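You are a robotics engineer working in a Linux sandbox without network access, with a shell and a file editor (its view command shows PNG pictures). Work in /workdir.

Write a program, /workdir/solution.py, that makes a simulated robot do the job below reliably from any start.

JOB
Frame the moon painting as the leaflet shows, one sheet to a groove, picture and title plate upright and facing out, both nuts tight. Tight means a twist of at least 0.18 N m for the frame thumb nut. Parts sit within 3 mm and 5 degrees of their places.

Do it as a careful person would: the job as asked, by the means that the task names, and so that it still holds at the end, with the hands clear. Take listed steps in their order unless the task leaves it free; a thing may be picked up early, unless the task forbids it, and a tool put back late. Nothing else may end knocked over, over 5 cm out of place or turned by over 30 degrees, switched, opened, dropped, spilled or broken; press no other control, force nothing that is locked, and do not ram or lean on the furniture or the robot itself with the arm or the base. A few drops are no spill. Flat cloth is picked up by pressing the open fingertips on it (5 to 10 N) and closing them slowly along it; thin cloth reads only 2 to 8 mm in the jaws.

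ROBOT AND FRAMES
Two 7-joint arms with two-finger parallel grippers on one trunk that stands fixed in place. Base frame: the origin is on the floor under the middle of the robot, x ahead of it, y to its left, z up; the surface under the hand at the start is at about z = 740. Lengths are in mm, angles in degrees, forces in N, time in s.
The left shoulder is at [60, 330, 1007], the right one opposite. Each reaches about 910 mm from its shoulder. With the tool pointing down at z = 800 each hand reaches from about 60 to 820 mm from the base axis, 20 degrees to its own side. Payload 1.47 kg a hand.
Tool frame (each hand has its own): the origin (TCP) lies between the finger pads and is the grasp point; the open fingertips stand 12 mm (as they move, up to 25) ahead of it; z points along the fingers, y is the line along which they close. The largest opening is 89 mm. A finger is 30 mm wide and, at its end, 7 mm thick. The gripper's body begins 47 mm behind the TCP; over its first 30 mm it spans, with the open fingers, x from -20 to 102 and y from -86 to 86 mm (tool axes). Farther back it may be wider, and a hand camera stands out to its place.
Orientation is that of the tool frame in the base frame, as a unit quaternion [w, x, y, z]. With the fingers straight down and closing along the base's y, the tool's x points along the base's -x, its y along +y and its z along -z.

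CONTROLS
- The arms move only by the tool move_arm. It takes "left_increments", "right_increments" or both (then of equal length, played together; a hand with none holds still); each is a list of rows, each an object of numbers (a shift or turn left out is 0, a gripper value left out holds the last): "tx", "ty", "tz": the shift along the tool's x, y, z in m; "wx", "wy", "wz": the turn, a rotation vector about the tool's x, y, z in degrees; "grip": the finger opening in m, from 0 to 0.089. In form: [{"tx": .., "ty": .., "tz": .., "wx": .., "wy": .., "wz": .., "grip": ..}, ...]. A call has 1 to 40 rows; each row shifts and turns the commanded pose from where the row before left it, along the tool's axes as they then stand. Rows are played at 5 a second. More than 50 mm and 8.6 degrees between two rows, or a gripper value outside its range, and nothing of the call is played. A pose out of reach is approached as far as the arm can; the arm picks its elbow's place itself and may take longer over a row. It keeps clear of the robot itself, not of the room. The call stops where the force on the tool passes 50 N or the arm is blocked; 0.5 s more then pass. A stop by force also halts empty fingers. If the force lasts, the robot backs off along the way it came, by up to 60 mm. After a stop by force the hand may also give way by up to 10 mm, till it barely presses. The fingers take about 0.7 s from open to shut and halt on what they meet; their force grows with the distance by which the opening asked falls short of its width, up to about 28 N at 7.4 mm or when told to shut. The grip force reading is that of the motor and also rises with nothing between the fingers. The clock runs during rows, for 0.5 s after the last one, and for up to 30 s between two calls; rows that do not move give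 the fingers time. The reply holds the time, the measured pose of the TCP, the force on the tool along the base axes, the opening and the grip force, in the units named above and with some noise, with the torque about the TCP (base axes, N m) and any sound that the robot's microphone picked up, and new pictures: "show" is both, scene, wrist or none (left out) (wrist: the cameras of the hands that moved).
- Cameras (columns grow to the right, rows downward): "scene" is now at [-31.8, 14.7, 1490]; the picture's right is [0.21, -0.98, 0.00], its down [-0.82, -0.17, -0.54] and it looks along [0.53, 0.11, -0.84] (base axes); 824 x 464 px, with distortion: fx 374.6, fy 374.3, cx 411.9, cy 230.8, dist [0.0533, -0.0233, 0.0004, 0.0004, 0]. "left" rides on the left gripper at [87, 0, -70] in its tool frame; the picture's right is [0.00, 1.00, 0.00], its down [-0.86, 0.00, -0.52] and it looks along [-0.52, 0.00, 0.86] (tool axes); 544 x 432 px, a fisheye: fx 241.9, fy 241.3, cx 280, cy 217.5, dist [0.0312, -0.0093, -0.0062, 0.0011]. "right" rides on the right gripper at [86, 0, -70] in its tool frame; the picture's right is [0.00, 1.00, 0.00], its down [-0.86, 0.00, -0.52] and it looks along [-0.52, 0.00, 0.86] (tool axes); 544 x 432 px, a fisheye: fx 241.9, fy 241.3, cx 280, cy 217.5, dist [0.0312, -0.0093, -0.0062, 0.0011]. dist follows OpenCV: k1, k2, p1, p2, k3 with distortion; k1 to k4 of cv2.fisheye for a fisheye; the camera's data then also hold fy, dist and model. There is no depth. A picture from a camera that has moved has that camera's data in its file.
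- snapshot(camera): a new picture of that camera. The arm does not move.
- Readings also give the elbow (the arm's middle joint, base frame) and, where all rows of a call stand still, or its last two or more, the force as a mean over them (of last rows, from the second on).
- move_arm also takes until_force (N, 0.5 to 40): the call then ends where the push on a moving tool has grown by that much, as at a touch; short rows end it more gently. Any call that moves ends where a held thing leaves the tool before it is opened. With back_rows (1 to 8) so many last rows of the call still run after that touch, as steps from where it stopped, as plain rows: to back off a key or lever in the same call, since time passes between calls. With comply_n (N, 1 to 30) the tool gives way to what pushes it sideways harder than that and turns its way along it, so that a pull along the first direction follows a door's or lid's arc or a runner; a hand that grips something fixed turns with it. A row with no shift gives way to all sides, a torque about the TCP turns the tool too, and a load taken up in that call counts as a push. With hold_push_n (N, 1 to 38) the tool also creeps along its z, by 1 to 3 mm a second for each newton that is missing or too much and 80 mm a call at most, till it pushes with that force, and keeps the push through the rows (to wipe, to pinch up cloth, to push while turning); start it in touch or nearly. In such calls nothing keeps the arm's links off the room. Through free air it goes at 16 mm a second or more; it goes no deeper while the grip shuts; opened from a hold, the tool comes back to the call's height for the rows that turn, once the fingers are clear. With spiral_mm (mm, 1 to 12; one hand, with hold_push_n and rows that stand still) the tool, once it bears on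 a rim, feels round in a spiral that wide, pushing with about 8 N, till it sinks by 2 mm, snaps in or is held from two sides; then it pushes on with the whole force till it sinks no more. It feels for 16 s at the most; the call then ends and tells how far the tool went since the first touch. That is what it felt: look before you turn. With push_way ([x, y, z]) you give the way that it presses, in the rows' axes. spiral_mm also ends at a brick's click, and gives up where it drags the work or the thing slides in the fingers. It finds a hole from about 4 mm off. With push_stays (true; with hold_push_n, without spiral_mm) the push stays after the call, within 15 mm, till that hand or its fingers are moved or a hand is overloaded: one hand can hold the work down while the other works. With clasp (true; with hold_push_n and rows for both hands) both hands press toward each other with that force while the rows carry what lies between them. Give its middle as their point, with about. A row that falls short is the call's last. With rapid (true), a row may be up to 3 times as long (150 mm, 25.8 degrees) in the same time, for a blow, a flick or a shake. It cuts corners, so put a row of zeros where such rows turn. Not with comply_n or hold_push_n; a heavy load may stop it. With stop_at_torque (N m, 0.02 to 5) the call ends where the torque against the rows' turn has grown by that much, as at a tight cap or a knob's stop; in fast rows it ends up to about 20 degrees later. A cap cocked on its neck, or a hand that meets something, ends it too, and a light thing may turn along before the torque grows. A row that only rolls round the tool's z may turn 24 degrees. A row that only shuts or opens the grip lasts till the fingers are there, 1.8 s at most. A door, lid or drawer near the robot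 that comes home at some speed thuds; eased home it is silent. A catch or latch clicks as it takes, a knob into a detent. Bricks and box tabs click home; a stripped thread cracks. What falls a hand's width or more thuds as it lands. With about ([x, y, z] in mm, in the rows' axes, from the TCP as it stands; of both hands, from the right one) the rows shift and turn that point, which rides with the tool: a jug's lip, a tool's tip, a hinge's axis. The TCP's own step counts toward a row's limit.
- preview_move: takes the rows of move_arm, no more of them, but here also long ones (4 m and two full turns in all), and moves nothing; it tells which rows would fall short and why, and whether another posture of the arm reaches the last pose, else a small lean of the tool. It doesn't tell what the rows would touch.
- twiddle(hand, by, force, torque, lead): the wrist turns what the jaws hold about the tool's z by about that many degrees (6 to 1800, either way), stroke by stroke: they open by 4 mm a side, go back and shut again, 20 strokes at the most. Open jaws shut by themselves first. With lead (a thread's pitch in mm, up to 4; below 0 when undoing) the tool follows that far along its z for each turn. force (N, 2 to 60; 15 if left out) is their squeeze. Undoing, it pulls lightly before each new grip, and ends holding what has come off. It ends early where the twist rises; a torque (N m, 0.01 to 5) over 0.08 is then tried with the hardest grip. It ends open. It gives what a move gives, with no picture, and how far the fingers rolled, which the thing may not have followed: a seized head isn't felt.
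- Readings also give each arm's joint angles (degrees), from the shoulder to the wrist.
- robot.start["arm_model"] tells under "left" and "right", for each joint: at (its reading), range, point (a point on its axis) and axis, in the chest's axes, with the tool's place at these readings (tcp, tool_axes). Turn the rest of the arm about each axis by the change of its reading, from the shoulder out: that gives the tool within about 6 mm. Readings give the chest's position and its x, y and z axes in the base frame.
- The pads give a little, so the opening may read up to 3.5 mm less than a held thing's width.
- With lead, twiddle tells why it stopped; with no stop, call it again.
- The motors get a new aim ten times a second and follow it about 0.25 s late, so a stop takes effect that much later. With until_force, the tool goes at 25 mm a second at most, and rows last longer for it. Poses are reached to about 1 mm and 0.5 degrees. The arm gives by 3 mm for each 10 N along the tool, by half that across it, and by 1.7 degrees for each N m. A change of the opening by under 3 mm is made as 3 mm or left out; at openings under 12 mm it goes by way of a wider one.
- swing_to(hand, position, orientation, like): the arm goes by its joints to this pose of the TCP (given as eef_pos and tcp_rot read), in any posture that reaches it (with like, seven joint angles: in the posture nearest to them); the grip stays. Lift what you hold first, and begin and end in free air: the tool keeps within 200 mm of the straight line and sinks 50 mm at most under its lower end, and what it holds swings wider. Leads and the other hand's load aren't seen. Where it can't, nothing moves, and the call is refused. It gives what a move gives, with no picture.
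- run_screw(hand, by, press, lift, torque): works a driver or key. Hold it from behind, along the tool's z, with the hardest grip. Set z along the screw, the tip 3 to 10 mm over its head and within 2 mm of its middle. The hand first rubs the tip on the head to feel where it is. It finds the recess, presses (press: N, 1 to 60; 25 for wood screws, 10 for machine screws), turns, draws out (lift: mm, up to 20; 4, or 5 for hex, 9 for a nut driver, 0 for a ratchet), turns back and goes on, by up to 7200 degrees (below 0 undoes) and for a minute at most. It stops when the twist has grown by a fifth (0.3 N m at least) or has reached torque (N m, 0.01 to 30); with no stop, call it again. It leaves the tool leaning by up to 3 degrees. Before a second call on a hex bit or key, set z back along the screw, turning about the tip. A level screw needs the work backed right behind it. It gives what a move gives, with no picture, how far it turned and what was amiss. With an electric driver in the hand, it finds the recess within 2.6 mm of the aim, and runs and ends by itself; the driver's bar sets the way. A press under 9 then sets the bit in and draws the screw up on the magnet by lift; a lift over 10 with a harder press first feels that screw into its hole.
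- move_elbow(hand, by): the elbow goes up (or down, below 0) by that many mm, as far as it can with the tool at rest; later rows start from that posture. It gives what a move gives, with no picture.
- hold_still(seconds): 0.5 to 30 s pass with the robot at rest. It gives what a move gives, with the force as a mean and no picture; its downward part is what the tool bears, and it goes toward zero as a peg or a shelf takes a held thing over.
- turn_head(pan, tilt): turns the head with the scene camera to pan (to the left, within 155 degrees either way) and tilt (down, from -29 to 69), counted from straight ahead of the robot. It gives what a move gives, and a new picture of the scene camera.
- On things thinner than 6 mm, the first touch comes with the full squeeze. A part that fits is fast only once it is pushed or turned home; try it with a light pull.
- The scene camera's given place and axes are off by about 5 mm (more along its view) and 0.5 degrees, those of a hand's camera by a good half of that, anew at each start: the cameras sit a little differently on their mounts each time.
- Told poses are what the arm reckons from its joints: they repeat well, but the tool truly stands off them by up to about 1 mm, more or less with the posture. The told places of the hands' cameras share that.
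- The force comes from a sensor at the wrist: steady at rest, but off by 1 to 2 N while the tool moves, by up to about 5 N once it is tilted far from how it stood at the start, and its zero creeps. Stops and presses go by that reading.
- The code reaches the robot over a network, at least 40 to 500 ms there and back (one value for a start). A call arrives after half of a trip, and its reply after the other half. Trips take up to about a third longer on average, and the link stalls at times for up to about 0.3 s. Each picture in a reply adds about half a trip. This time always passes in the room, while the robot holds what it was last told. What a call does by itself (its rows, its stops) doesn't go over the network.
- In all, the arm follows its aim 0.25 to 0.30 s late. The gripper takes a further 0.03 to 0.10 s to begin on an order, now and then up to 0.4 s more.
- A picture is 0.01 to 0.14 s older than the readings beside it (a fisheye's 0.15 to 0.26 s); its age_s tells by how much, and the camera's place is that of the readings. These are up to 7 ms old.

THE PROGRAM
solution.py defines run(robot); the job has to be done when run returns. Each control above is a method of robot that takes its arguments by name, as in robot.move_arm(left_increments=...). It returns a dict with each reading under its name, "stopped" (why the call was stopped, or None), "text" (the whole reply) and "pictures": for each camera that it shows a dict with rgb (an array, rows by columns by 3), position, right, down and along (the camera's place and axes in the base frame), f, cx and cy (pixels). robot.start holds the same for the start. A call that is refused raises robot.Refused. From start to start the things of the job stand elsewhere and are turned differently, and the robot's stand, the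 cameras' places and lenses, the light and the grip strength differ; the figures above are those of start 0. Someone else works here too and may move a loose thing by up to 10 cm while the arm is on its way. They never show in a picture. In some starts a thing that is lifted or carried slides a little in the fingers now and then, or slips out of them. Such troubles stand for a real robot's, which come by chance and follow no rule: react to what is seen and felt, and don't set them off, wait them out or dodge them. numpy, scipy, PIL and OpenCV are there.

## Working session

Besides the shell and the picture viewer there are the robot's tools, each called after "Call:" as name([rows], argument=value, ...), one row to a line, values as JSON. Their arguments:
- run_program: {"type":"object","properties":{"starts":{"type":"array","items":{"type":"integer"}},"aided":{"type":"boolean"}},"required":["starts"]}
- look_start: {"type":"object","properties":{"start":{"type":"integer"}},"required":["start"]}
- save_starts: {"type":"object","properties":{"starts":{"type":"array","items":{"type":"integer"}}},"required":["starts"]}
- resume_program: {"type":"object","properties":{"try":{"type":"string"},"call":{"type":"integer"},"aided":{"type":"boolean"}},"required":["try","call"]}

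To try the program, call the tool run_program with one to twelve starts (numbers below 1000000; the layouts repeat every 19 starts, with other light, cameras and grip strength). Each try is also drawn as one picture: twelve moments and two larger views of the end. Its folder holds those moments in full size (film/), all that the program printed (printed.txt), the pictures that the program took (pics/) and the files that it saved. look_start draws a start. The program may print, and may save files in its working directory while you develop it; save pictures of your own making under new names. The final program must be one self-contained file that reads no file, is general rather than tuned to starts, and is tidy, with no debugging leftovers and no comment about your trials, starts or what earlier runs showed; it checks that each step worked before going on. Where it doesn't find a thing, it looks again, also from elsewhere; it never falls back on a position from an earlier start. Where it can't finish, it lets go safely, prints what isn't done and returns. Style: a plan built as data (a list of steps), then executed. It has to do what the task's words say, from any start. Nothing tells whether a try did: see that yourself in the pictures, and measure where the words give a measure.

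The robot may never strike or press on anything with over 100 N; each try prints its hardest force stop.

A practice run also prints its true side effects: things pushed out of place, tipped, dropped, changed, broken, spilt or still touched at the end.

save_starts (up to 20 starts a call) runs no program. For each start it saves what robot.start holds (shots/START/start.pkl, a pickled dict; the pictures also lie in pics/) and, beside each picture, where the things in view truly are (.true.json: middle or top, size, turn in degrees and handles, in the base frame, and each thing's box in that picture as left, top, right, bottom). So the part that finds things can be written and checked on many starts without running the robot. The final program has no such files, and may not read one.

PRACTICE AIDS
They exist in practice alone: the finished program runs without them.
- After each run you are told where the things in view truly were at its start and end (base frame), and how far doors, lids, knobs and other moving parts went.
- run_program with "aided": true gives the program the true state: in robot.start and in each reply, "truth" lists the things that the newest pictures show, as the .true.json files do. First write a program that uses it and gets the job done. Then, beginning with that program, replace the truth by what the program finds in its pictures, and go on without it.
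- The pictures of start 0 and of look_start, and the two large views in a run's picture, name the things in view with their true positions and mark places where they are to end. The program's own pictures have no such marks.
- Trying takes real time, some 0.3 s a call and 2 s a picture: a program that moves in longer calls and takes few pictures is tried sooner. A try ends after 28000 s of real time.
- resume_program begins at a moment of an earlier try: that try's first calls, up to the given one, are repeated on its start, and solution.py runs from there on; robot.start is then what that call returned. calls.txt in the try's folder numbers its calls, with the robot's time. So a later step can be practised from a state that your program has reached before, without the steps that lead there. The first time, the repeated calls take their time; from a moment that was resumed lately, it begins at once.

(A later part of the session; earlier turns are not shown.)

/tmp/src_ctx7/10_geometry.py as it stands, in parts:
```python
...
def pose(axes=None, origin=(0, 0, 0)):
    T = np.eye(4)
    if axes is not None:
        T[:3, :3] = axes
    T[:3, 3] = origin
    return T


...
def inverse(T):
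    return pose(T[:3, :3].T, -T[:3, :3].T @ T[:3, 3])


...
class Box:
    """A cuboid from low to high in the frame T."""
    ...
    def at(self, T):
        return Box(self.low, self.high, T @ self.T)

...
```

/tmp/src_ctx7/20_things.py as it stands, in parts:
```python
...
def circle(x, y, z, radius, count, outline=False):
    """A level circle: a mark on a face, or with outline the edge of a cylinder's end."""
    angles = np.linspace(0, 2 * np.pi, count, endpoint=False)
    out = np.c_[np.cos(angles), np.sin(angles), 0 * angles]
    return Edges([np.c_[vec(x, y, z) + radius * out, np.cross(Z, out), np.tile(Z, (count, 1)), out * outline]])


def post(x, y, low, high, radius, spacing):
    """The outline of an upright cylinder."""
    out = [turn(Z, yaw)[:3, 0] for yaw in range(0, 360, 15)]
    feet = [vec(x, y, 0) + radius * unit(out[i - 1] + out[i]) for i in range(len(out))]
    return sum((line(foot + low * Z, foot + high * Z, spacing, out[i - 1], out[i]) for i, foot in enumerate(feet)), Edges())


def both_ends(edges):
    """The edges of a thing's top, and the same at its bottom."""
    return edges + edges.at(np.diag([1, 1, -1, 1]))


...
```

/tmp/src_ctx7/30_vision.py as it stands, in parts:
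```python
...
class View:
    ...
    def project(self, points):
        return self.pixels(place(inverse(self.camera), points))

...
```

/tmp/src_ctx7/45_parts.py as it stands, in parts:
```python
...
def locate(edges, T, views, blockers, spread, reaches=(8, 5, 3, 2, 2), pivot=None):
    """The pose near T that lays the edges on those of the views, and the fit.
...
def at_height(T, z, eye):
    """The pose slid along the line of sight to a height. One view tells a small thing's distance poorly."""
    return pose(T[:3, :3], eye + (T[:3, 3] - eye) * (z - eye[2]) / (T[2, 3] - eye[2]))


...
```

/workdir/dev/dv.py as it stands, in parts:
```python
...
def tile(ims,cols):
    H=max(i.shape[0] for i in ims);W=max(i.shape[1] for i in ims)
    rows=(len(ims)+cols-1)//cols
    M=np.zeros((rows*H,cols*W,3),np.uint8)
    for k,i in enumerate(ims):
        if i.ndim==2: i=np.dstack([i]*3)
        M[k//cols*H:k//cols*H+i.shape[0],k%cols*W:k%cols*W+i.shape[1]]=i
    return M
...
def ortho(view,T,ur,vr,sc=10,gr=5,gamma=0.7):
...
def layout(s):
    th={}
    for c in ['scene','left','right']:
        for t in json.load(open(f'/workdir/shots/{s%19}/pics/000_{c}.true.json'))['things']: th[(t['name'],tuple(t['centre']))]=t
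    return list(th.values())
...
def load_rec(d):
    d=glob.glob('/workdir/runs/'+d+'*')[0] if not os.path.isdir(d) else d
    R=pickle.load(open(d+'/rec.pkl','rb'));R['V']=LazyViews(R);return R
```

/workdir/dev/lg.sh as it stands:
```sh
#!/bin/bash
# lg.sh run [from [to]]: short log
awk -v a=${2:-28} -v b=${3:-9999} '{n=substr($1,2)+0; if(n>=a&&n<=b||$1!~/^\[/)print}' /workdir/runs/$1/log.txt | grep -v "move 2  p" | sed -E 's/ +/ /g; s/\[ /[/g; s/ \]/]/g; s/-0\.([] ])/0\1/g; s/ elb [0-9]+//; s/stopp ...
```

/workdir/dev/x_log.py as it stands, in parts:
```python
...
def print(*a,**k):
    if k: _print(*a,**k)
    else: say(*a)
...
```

```bash
cd /workdir && grep -n "DROP\|SAY\|FLAT\|NO MOVE\|TAKE\|stand \|slot_in" runs/032_start43/log.txt | sed -E 's/ +/ /g; s/\[ /[/g' | cut -c1-175 | head -75
```

```text
1:[27] stand backing board [2, 0, 1] sup [0.92, 0.92, 0.48] d [-2.7 -0.2 -0.1] err [0. 0.1 -0. ] tilt 3.3/3
2:[27] stand pane [6, 7, 9] sup [0.31, 0.58, 0.54] d [2.4 -1.4 0.4] err [-1.4 -1.1 0.5] tilt 2.7/3
3:[27] stand mount [2, 0, 3] sup [0.84, 0.83, 0.51] d [-2.4 -0.2 -0.3] err [0.4 0. -0.2] tilt 1.9/3
4:[27] stand painting [8, 6, 9] sup [0.91, 0.86, 0.41] d [-3.2 -0.6 0.5] err [-0.9 -0.3 0.6] tilt 3.7/3
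5:[27] stand plate [8, 6, 9] sup [0.91, 0.91, 0.82] d [-0.6 -1.1 0.1] err [-1.4 -0.1 -0.2] tilt 1.9/0
10:[81] TAKE side left lean 0>0 slant 0 op 60 w 36 cost 0.0 at [-128.6 222.7 55.9] tilt 0 to [37.9 81.3 72. ] t0 cpu 40
27:[99] TAKE side left lean 0>0 slant 0 op 60 w 36 cost 0.0 at [150.7 36.3 56.1] tilt 0 to [37.9 -82.3 72. ] t0 cpu 41
41:[115] TAKE backing board left lean 0>0 slant 0 op 28 w 2 cost 0.0 at [57.3 289.8 56.4] tilt 3 to [47.8 0.4 74. ] t0 cpu 41
43:[120] stand backing board [44, 45] sup [0.9, 0.44, 0.31] d [-0.7 -0.1 0.3] err [-0.7 -0. 0.3] tilt 4.3/4
53:[131] TAKE painting left lean 0>0 slant 0 op 28 w 2 cost 0.0 at [-43.2 -290.6 57. ] tilt 4 to [41.2 0. 74. ] t0 cpu 41
55:[136] stand painting [48, 49] sup [0.78, 0.45, 0.34] d [-0.2 0.1 -0.2] err [-1.1 -0.2 0.4] tilt 4.0/4
59:[141] DROP painting 10 9 [-21.5 -226.1 249.4]
60:[141] SAY painting: INJECTED; looking again.
63:[167] FLAT painting True v [58, 56, 59, 55, 57, 61] at [18.8 -237.2 31.1] normal 34 err [-1.4 -0.5 0.7] tilt 56/56
69:[182] FLAT painting True v [62, 63, 64, 65] at [19.4 -237.4 31.9] normal 34 err [-0.8 -0.6 1.5] tilt 56/56
71:[182] TAKE painting left lean 16>0 slant 40 op 19 w 2 cost 7.0 at [19.4 -237.4 31.9] tilt 56 to [60. 290. 56.5] t0 cpu 56
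77:[191] slot_in other v [67] sup 0.99 n 82 d [-0.5 -0.3 0. ] 0.0 
88:[216] FLAT painting True v [68, 69, 70, 71] at [59.9 290.6 56.2] normal 89 stand err [-0.3 -0.1 -0.2] tilt 1/0
90:[216] TAKE painting left lean 0>0 slant 0 op 28 w 2 cost 0.0 at [59.9 290.6 56.2] tilt 1 to [40.7 -0.4 73.9] t0 cpu 58
92:[221] stand painting [72, 73] sup [0.6, 0.86, 0.4] d [0.1 -0. 0.4] err [-0.3 -0.2 0.2] tilt 0.4/0
102:[232] TAKE mount left lean 0>0 slant 0 op 28 w 2 cost 0.0 at [-42.4 289.8 56.2] tilt 2 to [34.5 0. 74. ] t0 cpu 58
104:[237] stand mount [76, 77] sup [0.73, 0.42, 0.27] d [-1.4 -0.2 -0.1] err [0. -0.2 -0.3] tilt 4.2/5
108:[242] DROP mount 12 9 [-6.4 161.2 249.5]
109:[242] SAY mount: INJECTED; looking again.
112:[268] FLAT mount True v [80, 78, 81, 89, 87, 79] at [40.8 174.1 21.7] normal 3 err [-0.5 0.6 1.3] tilt 90/90
119:[307] FLAT mount True v [102, 103, 104, 105] at [41. 173.9 21.6] normal 3 err [-0.3 0.4 1.2] tilt 90/90
120:[307] TAKE mount left lean 50>0 slant 40 op 23 w 2 cost 5.0 at [41. 173.9 21.6] tilt 90 to [-40. 290. 56.5] t0 cpu 76
121:[307] SAY mount: there is no way to the mount; looking again.
124:[333] TAKE mount left lean 40>0 slant 50 op 27 w 2 cost 7.0 at [41. 173.9 21.6] tilt 90 to [-40. 290. 56.5] t0 cpu 81
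130:[344] slot_in other v [119] sup 0.96 n 94 d [-2.5 -0.8 0.1] 0.0 
141:[368] FLAT mount True v [120, 121, 122, 123] at [-45.8 288.9 63.3] normal 86 err [-0. 0.3 -0.1] tilt 7/172
142:[368] TAKE mount left lean 7>0 slant 0 op 20 w 2 cost 0.0 at [-45.8 288.9 63.3] tilt 7 to [-40. 290. 56.5] t0 cpu 84
148:[377] slot_in other v [125] sup 0.81 n 90 d [-1.9 -0.8 0.1] 0.0 
164:[411] FLAT mount False v [126, 127, 128, 129] at [-44.4 288.8 69. ] normal 90 err [61.4 -0.9 59.6] tilt 0/82
165:[411] SAY mount: the mount is not where it was; looking again.
167:[437] FLAT mount True v [132, 130, 133, 131, 139, 135] at [-106.2 288.9 11. ] normal 9 err [-0.4 -0.2 1.7] tilt 99/82
174:[452] FLAT mount True v [142, 143, 144, 145] at [-106.6 288.8 10.6] normal 8 err [-0.9 -0.3 1.2] tilt 98/82
175:[452] TAKE mount left lean 42>0 slant 40 op 23 w 2 cost 4.6 at [-106.6 288.8 10.6] tilt 82 to [-40. 290. 56.5] t0 cpu 101
181:[462] slot_in other v [147] sup 0.99 n 90 d [-2.1 -0.8 0.1] 0.0 
189:[480] FLAT mount True v [148, 149, 150, 151] at [-38. 289.4 58.2] normal 85 err [-0.3 -0.3 1.8] tilt 5/5
190:[480] TAKE mount left lean 5>0 slant 0 op 20 w 2 cost 0.0 at [-38. 289.4 58.2] tilt 5 to [-40. 290. 56.5] t0 cpu 104
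196:[489] slot_in other v [153] sup 0.96 n 94 d [-2.2 -1.1 0.1] 0.0 
205:[509] FLAT mount True v [154, 155, 156, 157] at [-46.8 288.2 57.9] normal 85 stand err [-1. -0.4 1.5] tilt 5/5
206:[509] TAKE mount left lean 0>0 slant 0 op 28 w 2 cost 0.0 at [-46.8 288.2 57.9] tilt 5 to [33.2 -1.8 73.9] t0 cpu 106
208:[514] stand mount [158, 159] sup [0.65, 0.33, 0.39] d [1.9 0.2 -2. ] err [0.8 -0.2 -0.4] tilt 5.5/5
218:[525] TAKE pane left lean 10>10 slant 0 op 28 w 2 cost 0.0 at [62.4 -291.4 56.9] tilt 3 to [27.1 -1.9 73.9] t0 cpu 106
220:[530] stand pane [162, 163] sup [0.24, 0.39, 0.74] d [2.3 0.6 -0.5] err [-0.1 -0.5 0.1] tilt 5.4/5
230:[541] TAKE rail left lean 0>0 slant 0 op 64 w 40 cost 0.0 at [-86.3 -0.7 6.8] tilt 0 to [37.2 -1.8 135. ] t0 cpu 106
247:[572] TAKE nut left lean 0>0 slant 0 op 46 w 26 cost 0.0 at [-64.6 145.6 7.1] tilt 0 to [37.2 82.1 155.2] t0 cpu 109
270:[599] NO MOVE nut 24
271:[599] NO MOVE nut 72
272:[599] TAKE nut left lean 40>15 slant 0 op 46 w 26 cost 0.7 at [-170.2 -14.9 -0.8] tilt 85 to [-130. 170. 12.6] t30 cpu 140
274:[601] SAY right nut: the nut is not where it was; looking again.
282:[643] NO MOVE nut 24
283:[643] NO MOVE nut 72
284:[643] TAKE nut left lean 45>15 slant 0 op 46 w 26 cost 1.4 at [-169.9 -15. -1.7] tilt 90 to [-130. 170. 12.6] t30 cpu 172
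287:[646] SAY right nut: the nut is not where it was; looking again.
295:[688] NO MOVE nut 24
296:[688] NO MOVE nut 72
297:[688] TAKE nut left lean 44>15 slant 0 op 46 w 26 cost 1.4 at [-169.7 -14.8 -1.9] tilt 89 to [-130. 170. 12.6] t30 cpu 204
300:[691] SAY right nut: the nut is not where it was; looking again.
309:[759] SAY right nut: the nut is not where it was; looking again.
316:[800] NO MOVE nut 24
317:[800] NO MOVE nut 72
318:[800] TAKE nut left lean 36>15 slant 0 op 46 w 26 cost 1.4 at [-170.5 -14.9 -2. ] tilt 81 to [-130. 170. 12.6] t30 cpu 244
321:[803] SAY right nut: the nut is not where it was; looking again.
329:[845] NO MOVE nut 24
330:[845] NO MOVE nut 72
331:[845] TAKE nut left lean 40>15 slant 0 op 46 w 26 cost 1.4 at [-170.5 -15.3 -1.1] tilt 85 to [-130. 170. 12.6] t30 cpu 278
334:[848] SAY right nut: the nut is not where it was; looking again.
342:[890] TAKE nut left lean 6>30 slant 0 op 46 w 26 cost 1.4 at [-174.3 -14.9 -0.1] tilt 24 to [36.4 -84.8 155.2] t0 cpu 283
347:[896] SAY right nut: the nut is not where it was; looking again.
355:[939] TAKE nut right lean 56>30 slant 0 op 46 w 26 cost 1.4 at [-171. -15. 1.1] tilt 86 to [36.4 -84.9 155.2] t0 cpu 287
396:[996] FLAT plate True v [321, 322, 323, 324] at [-115.4 -191.6 16.5] normal 87 stand err [-0.2 -0.6 1.1] tilt 3/0
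398:[996] TAKE plate right lean 30>30 slant 0 op 80 w 60 cost 0.0 at [-115.4 -191.6 16.5] tilt 3 to [-3. -2. 27.2] t0 cpu 290
```

```bash
cd /workdir && cat > /tmp/a.py <<'E'
import sys;sys.path.insert(0,'/workdir/dev')
from dv import *
for s in range(19):
    for t in layout(s):
        if 'nut' in t['name'] and t['tilt']>3 and t['tilt']<177: print(s,t)
R=load_rec('032_start43');V=R['V'];ims=[]
ns=[n for n,p in enumerate(R['pics']) if p['why']=='look_at' and 170<n<215];print(ns)
for n in ns[:8]:
    v=V[n];ts=[t for t in v.truth if 'nut' in t['name'] and t['centre'][2]<800]
    if not ts: continue
    t=ts[0]
    if n==ns[0] or n==ns[4]: print(n,t,(inverse(R['board'])@pose(None,t['centre']))[:3,3])
    u=v.project(np.array([t['centre']]))[0];x,y=int(u[0]),int(u[1])
    im=cv2.copyMakeBorder(v.rgb[:,:,::-1],40,40,40,40,0)[y:y+80,x:x+80]
    ims.append(cv2.resize(im,None,fx=3.5,fy=3.5,interpolation=cv2.INTER_CUBIC))
cv2.imwrite('/tmp/m.png',tile(ims,4))
E
python3 /tmp/a.py
```

```text
4 {'name': 'frame thumb nut', 'centre': [263.0, -30.0, 749.0], 'size': [26.0, 26.0, 14.0], 'yaw': -72.0, 'tilt': 23, 'foot_top_z': [737.0, 762.0], 'box': [449, 22, 473, 46]}
5 {'name': 'frame thumb nut', 'centre': [258.0, 76.0, 753.0], 'size': [26.0, 26.0, 14.0], 'yaw': -34.0, 'tilt': 73, 'foot_top_z': [736.0, 769.0], 'box': [430, 35, 454, 53]}
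6 {'name': 'frame thumb nut', 'centre': [656.0, 113.0, 751.0], 'size': [26.0, 26.0, 14.0], 'yaw': 86.0, 'tilt': 53, 'foot_top_z': [735.0, 768.0], 'box': [377, 258, 388, 264]}
16 {'name': 'frame thumb nut', 'centre': [313.0, 215.0, 750.0], 'size': [26.0, 26.0, 14.0], 'yaw': 16.0, 'tilt': 26, 'foot_top_z': [736.0, 763.0], 'box': [480, 87, 497, 107]}
[171, 172, 173, 193, 194, 195, 196, 210, 211, 212, 213]
171 {'name': 'frame thumb nut', 'centre': [362.0, 235.0, 759.0], 'size': [26.0, 26.0, 14.0], 'yaw': -34.0, 'tilt': 0, 'foot_top_z': [752.0, 766.0]} [-64.39 145.51   7.38]
194 {'name': 'frame thumb nut', 'centre': [255.0, 76.0, 753.0], 'size': [26.0, 26.0, 14.0], 'yaw': -90.0, 'tilt': 90, 'foot_top_z': [738.0, 768.0]} [-169.89  -14.5     1.38]
```

View /tmp/m.png

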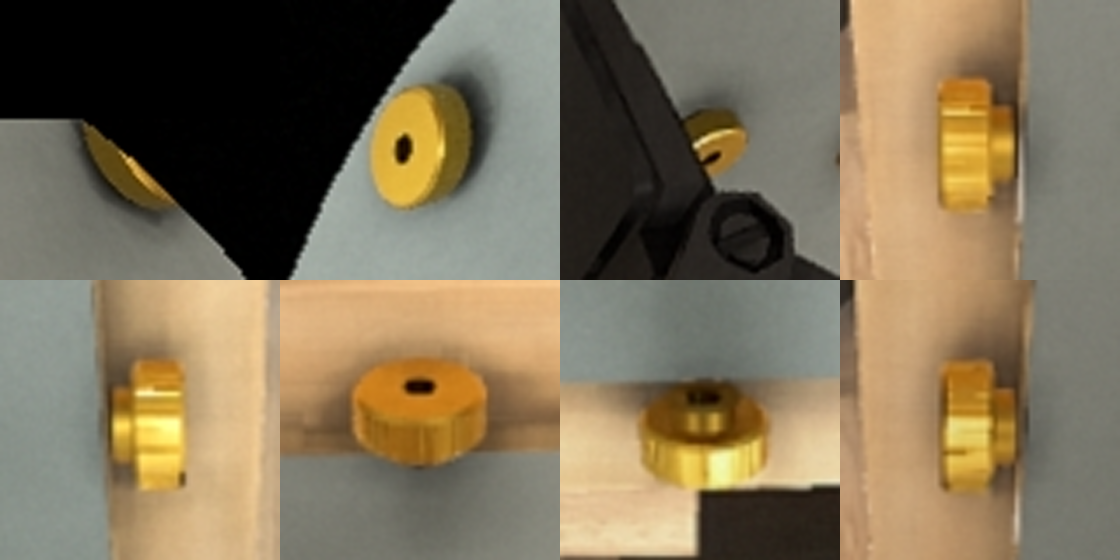

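```bash
cd /workdir && cat > /tmp/a.py <<'E'
import sys;sys.path.insert(0,'/workdir/dev')
from dv import *
R=load_rec('032_start43');V=R['V'];ims=[];B=R['board']
for n in (194,195,210,211):
    v=V[n];t=[t for t in v.truth if 'nut' in t['name'] and t['centre'][2]<800][0]
    print(n,(inverse(B)@v.camera)[:3,3],t['centre'],t['tilt'])
    T=pose(B[:3,:3],t['centre'])
    ims.append(ortho(v,T,(-16,16),(-18,18),sc=9,gr=2,gamma=1))
cv2.imwrite('/tmp/m.png',tile(ims,4))
E
python3 /tmp/a.py
```

```text
194 [-177.22 -102.25  149.59] [255.0, 76.0, 753.0] 90
195 [-260.87  -14.47  146.03] [255.0, 76.0, 753.0] 90
210 [-177.57   69.3   147.33] [255.0, 76.0, 753.0] 90
211 [-177.08 -102.75  150.99] [255.0, 76.0, 753.0] 90
```

View /tmp/m.png

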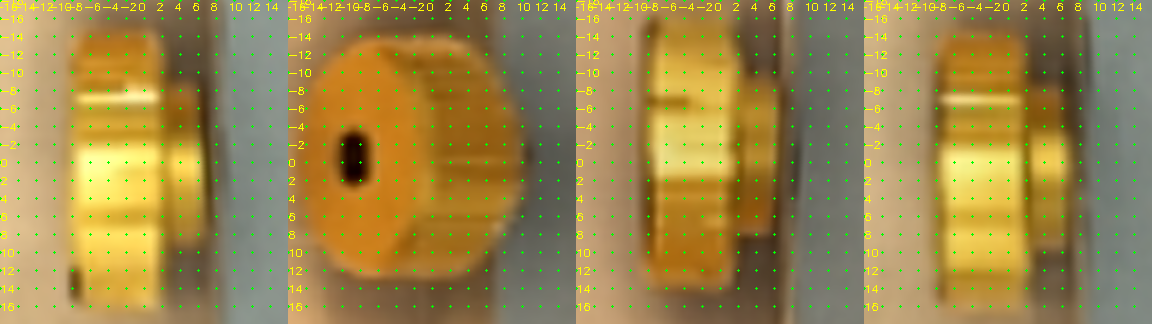

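```bash
cd /workdir && cat > dev/t_nut.py <<'E'
import sys;sys.path.insert(0,'/workdir/dev')
from dv import *
import collections
M=np.diag([1,1,-1,1])
top=circle(0,0,7,12.5,32)+circle(0,0,7,2.45,12)
under=(circle(0,0,2,12.5,32)+circle(0,0,7,7,16)+circle(0,0,7,2.45,12)).at(M)
def out(r1,r2,n): return circle(0,0,7,r1,n,True)+circle(0,0,2,r2,n,True).at(M)+post(0,0,-2,7,13,3)
models={'old':both_ends(top),'new':top+under+out(12.5,12.5,24),'new13':top+under+out(12.7,12.9,24)}
acc=collections.defaultdict(list)
for run in sys.argv[1:]:
    R=load_rec(run);V=R['V']
    for r in R['rec']:
        if r['name']!='NUT' or r['who']=='pin_down': continue
        views=[V[n] for n in r['views']];bl=[Box(*b) for b in r['blockers']]
        ts=[t for t in views[-1].truth if 'nut' in t['name'] and np.linalg.norm(r['R'][:3,3]-t['centre'])<8]
        if not ts or ts[0]['tilt']>4: continue
        for k,e in models.items():
            T,fit=locate(e,r['T'],views,bl,r['spread'],r['reaches'],r['pivot'])
            T=at_height(T,ts[0]['centre'][2],views[-1].eye) if r['who']!='shows_seated' else T
            d=views[-1].tool[:3,:3].T@(T[:3,3]-ts[0]['centre'])
            acc[r['who'],k].append(np.r_[d[:2],fit.support,fit.count])
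    del R,V
for k in sorted(acc):
    a=np.array(acc[k]);print(k,len(a),'mean',a.mean(0),'sd',a.std(0)[:2],'min sup',np.sort(a[:,2])[:3])
E
python3 dev/t_nut.py 029_start10 029_start11 029_start3 029_start9 030_start38 030_start42 030_start46 030_start54 032_start38
python3 - <<'E'
import sys;sys.path.insert(0,'/workdir/dev')
from dv import *
R=load_rec('032_start43')
for p in R['pics'][330:338]:
    print([(t['centre'],t['tilt']) for t in p['truth'] if 'nut' in t['name']])
E
```

```text
('attempt', 'new') 32 mean [-0.25 -0.06  0.81 74.  ] sd [0.62 0.59] min sup [0.42 0.66 0.66]
('attempt', 'new13') 32 mean [-0.23 -0.05  0.84 74.  ] sd [0.63 0.6 ] min sup [0.43 0.66 0.69]
('attempt', 'old') 32 mean [-0.37 -0.03  0.84 44.  ] sd [0.64 0.65] min sup [0.39 0.57 0.59]
('check', 'new') 11 mean [-0.45 -0.13  0.84 74.  ] sd [0.62 0.41] min sup [0.7  0.74 0.8 ]
('check', 'new13') 11 mean [-0.45 -0.16  0.87 74.  ] sd [0.59 0.4 ] min sup [0.69 0.74 0.88]
('check', 'old') 11 mean [-0.55 -0.14  0.9  44.  ] sd [0.61 0.39] min sup [0.59 0.68 0.89]
('shows_seated', 'new') 4 mean [-0.74  0.67  0.85 74.  ] sd [0.65 0.76] min sup [0.82 0.85 0.86]
('shows_seated', 'new13') 4 mean [-0.86  0.67  0.91 74.  ] sd [0.6  0.77] min sup [0.81 0.92 0.93]
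('shows_seated', 'old') 4 mean [-0.84  0.7   0.93 44.  ] sd [0.61 0.77] min sup [0.77 0.98 0.98]
('sight', 'new') 41 mean [-0.2   0.22  0.78 73.56] sd [0.8  0.43] min sup [0.55 0.59 0.6 ]
('sight', 'new13') 41 mean [-0.1   0.23  0.82 73.49] sd [0.75 0.43] min sup [0.65 0.66 0.67]
('sight', 'old') 41 mean [-0.33  0.2   0.87 44.  ] sd [0.82 0.42] min sup [0.59 0.59 0.64]
('sight_held', 'new') 27 mean [-0.46  0.06  0.78 70.85] sd [0.56 0.65] min sup [0.63 0.69 0.7 ]
('sight_held', 'new13') 27 mean [-0.38  0.06  0.84 70.52] sd [0.55 0.65] min sup [0.64 0.67 0.68]
('sight_held', 'old') 27 mean [-0.54  0.05  0.86 43.74] sd [0.57 0.66] min sup [0.45 0.64 0.72]
('surround', 'new') 2 mean [-1.17  0.22  0.83 74.  ] sd [0.84 0.4 ] min sup [0.82 0.84]
('surround', 'new13') 2 mean [-1.14  0.21  0.9  74.  ] sd [0.74 0.4 ] min sup [0.82 0.97]
('surround', 'old') 2 mean [-1.29  0.22  0.9  44.  ] sd [0.75 0.4 ] min sup [0.8 1. ]
[([463.0, 170.0, 901.0], 0), ([462.0, 3.0, 901.0], 0)]
[([463.0, 170.0, 901.0], 0), ([462.0, 3.0, 901.0], 0)]
[([463.0, 170.0, 901.0], 0), ([462.0, 3.0, 901.0], 0)]
[([463.0, 170.0, 901.0], 0), ([462.0, 3.0, 901.0], 0)]
[([463.0, 170.0, 901.0], 0), ([462.0, 3.0, 901.0], 0)]
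[([463.0, 170.0, 901.0], 0), ([462.0, 3.0, 901.0], 0)]
[([463.0, 170.0, 901.0], 0), ([462.0, 3.0, 901.0], 0)]
[([463.0, 170.0, 901.0], 0), ([462.0, 3.0, 901.0], 0)]
```

```bash
cd /workdir && sed -n '746,758p' runs/032_start38/all.txt | cut -c1-170; sed -n '752,757p' runs/032_start38/calls.txt | cut -c1-260; W=130 dev/lg.sh 032_start43 338 392 | head -40
```

```text
746 r stay look 1 [501.6, 99.1, 1032.0] [0.23, 0.12, -29.55] [42.0, 30.0, 3.0, 66.0, -1.0, 84.0, -106.0]
747 r follow travel 26 [280.3, -570.4, 1096.4] [0.29, 0.14, -129.84] [4.0, -38.0, -35.0, 122.0, -20.0, 91.0, -75.0]
748 l follow travel 39 [172.0, -182.4, 793.4] [-15.64, 15.77, 90.39] [-49.0, -31.0, 128.0, 127.0, 69.0, 27.0, -62.0]
749 l stay grip 2 [171.6, -182.8, 793.4] [-15.64, 15.77, 90.39] [-49.0, -31.0, 128.0, 127.0, 69.0, 27.0, -62.0]
750 l stay look 1 [171.6, -182.7, 793.3] [-15.64, 15.77, 90.39] [-49.0, -31.0, 128.0, 127.0, 69.0, 27.0, -62.0]
751 l follow travel 39 [280.4, 570.3, 1096.6] [0.14, 0.29, 130.1] [-5.0, -35.0, -30.0, 122.0, -16.0, 90.0, -80.0]
752 l follow travel 40 [173.6, -239.5, 813.0] [-0.12, 20.03, 1.5] [49.0, 39.0, 28.0, 94.0, 2.0, 56.0, -107.0]
753 l stay grip 2 [173.6, -239.4, 813.2] [-0.23, 20.03, 1.5] [49.0, 39.0, 28.0, 94.0, 2.0, 56.0, -107.0]
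754 l stay look 1 [173.6, -239.4, 813.1] [-0.23, 20.03, 1.5] [49.0, 39.0, 28.0, 94.0, 2.0, 56.0, -107.0]
755 l follow move 12 [173.7, -239.6, 857.7] [-0.23, 20.03, 1.5] [50.0, 35.0, 28.0, 93.0, 5.0, 61.0, -107.0]
756 l follow move 9 [173.5, -239.5, 857.5] [-0.23, 20.03, 1.5] [50.0, 35.0, 28.0, 93.0, 5.0, 61.0, -107.0]
757 l follow move 9 [173.6, -239.5, 857.5] [-0.23, 20.03, 1.5] [50.0, 35.0, 28.0, 93.0, 5.0, 61.0, -107.0]
758 l follow move 9 [173.6, -239.5, 857.5] [-0.23, 20.03, 1.5] [50.0, 35.0, 28.0, 93.0, 5.0, 61.0, -107.0]
752 1774.2 s move_arm
753 1774.5 s preview_move
754 1778.9 s move_arm
755 1780.0 s move_arm
756 1780.3 s preview_move
757 1783.9 s move_arm
[339] t965 l move 8 until_=5 p [411.5 288.3 787.4] F [0.2 0. 0.4] T [0.01, 0.08, 0.0] op 27.7 
[344] held v 119 sup 0.69 n 58 x1 d [0 -0.2 0.] [0 0. 0] err [-0.1 -3.1 -6.3] tilt 0.4/176
[344] slot_in other v [119] sup 0.96 n 94 d [-2.5 -0.8 0.1] 0.0 
[346] t985 l move 20 until_=3 p [390.8 348.4 882.2] F [-0.3 0.3 0.3] T [-0.01, -0.03, 0.01] op 2.5 row 10: TOUCH 
[348] t989 l move 20 until_=3 p [385.5 349.3 881.9] F [-0.1 0.3 1.] T [0.0, 0.04, -0.01] op 2.5 row 10: TOUCH 
[350] t993 l move 20 until_=3 p [386. 349.4 881.9] F [0. 0.3 0.5] T [-0.04, -0.01, 0.01] op 2.5 row 10: TOUCH 
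[352] t997 l move 20 until_=3 p [384.7 349.1 881.7] F [0.1 0.1 -0.1] T [0.0, 0.0, 0.0] op 2.5 row 9: TOUCH 
[354] t1002 l move 20 until_=3 p [386.9 349.3 874.9] F [0.1 0.3 0.5] T [0.02, 0.01, -0.01] op 2.5 row 14: TOUCH 
[368] FLAT mount True v [120, 121, 122, 123] at [-45.8 288.9 63.3] normal 86 err [0 0.3 -0.1] tilt 7/172
[368] TAKE mount left lean 7>0 slant 0 op 20 w 2 cost 0.0 at [-45.8 288.9 63.3] tilt 7 to [-40. 290. 56.5] t0 cpu 84
[371] sight SHEET v [124] sup 0.49 n 97 d [-0.1 0.3 0.] 0.2 err [-0.1 0.5 -0.1] tilt 7.4/172
[373] t1051 l move 9 until_=5 p [377.1 371. 879.8] F [0.4 0.2 0.1] T [0.0, 0.06, 0.0] op 19.6 
[377] held v 125 sup 0.68 n 100 x1 d [0. -0.1 0] [0. 0. 0.] err [-0.7 -1.5 1.1] tilt 0.3/180
[377] slot_in other v [125] sup 0.81 n 90 d [-1.9 -0.8 0.1] 0.0 
[379] t1067 l move 20 until_=3 p [392.6 378.3 885.4] F [0.1 0.3 0.2] T [0.0, 0.03, 0.0] op 2.5 row 8: TOUCH 
[381] t1070 l move 20 until_=3 p [386.6 378.6 885.3] F [0.1 0.3 0.4] T [-0.03, 0.03, 0.0] op 2.5 row 7: TOUCH 
[383] t1074 l move 20 until_=3 p [387.2 378.6 885.3] F [-0.1 -0.1 0.5] T [0.03, 0.02, 0.01] op 2.5 row 7: TOUCH 
[385] t1077 l move 20 until_=3 p [385.3 378.4 885.3] F [-0.1 -0.1 0.3] T [0.03, -0.01, 0.01] op 2.5 row 7: TOUCH 
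[387] t1080 l move 20 until_=3 p [387.8 378.8 885.5] F [-0.2 0.2 0.4] T [0.1, 0.0, 0.02] op 2.5 row 7: TOUCH 
[389] t1084 l move 20 until_=3 p [384.3 377.8 885.4] F [-0.3 0.3 0.6] T [0.01, -0.03, 0.0] op 2.5 row 7: TOUCH 
[391] t1087 l move 20 until_=3 p [388.6 378.5 885.4] F [0.1 0.5 0.2] T [0.01, 0.03, 0.0] op 2.5 row 8: TOUCH 
```

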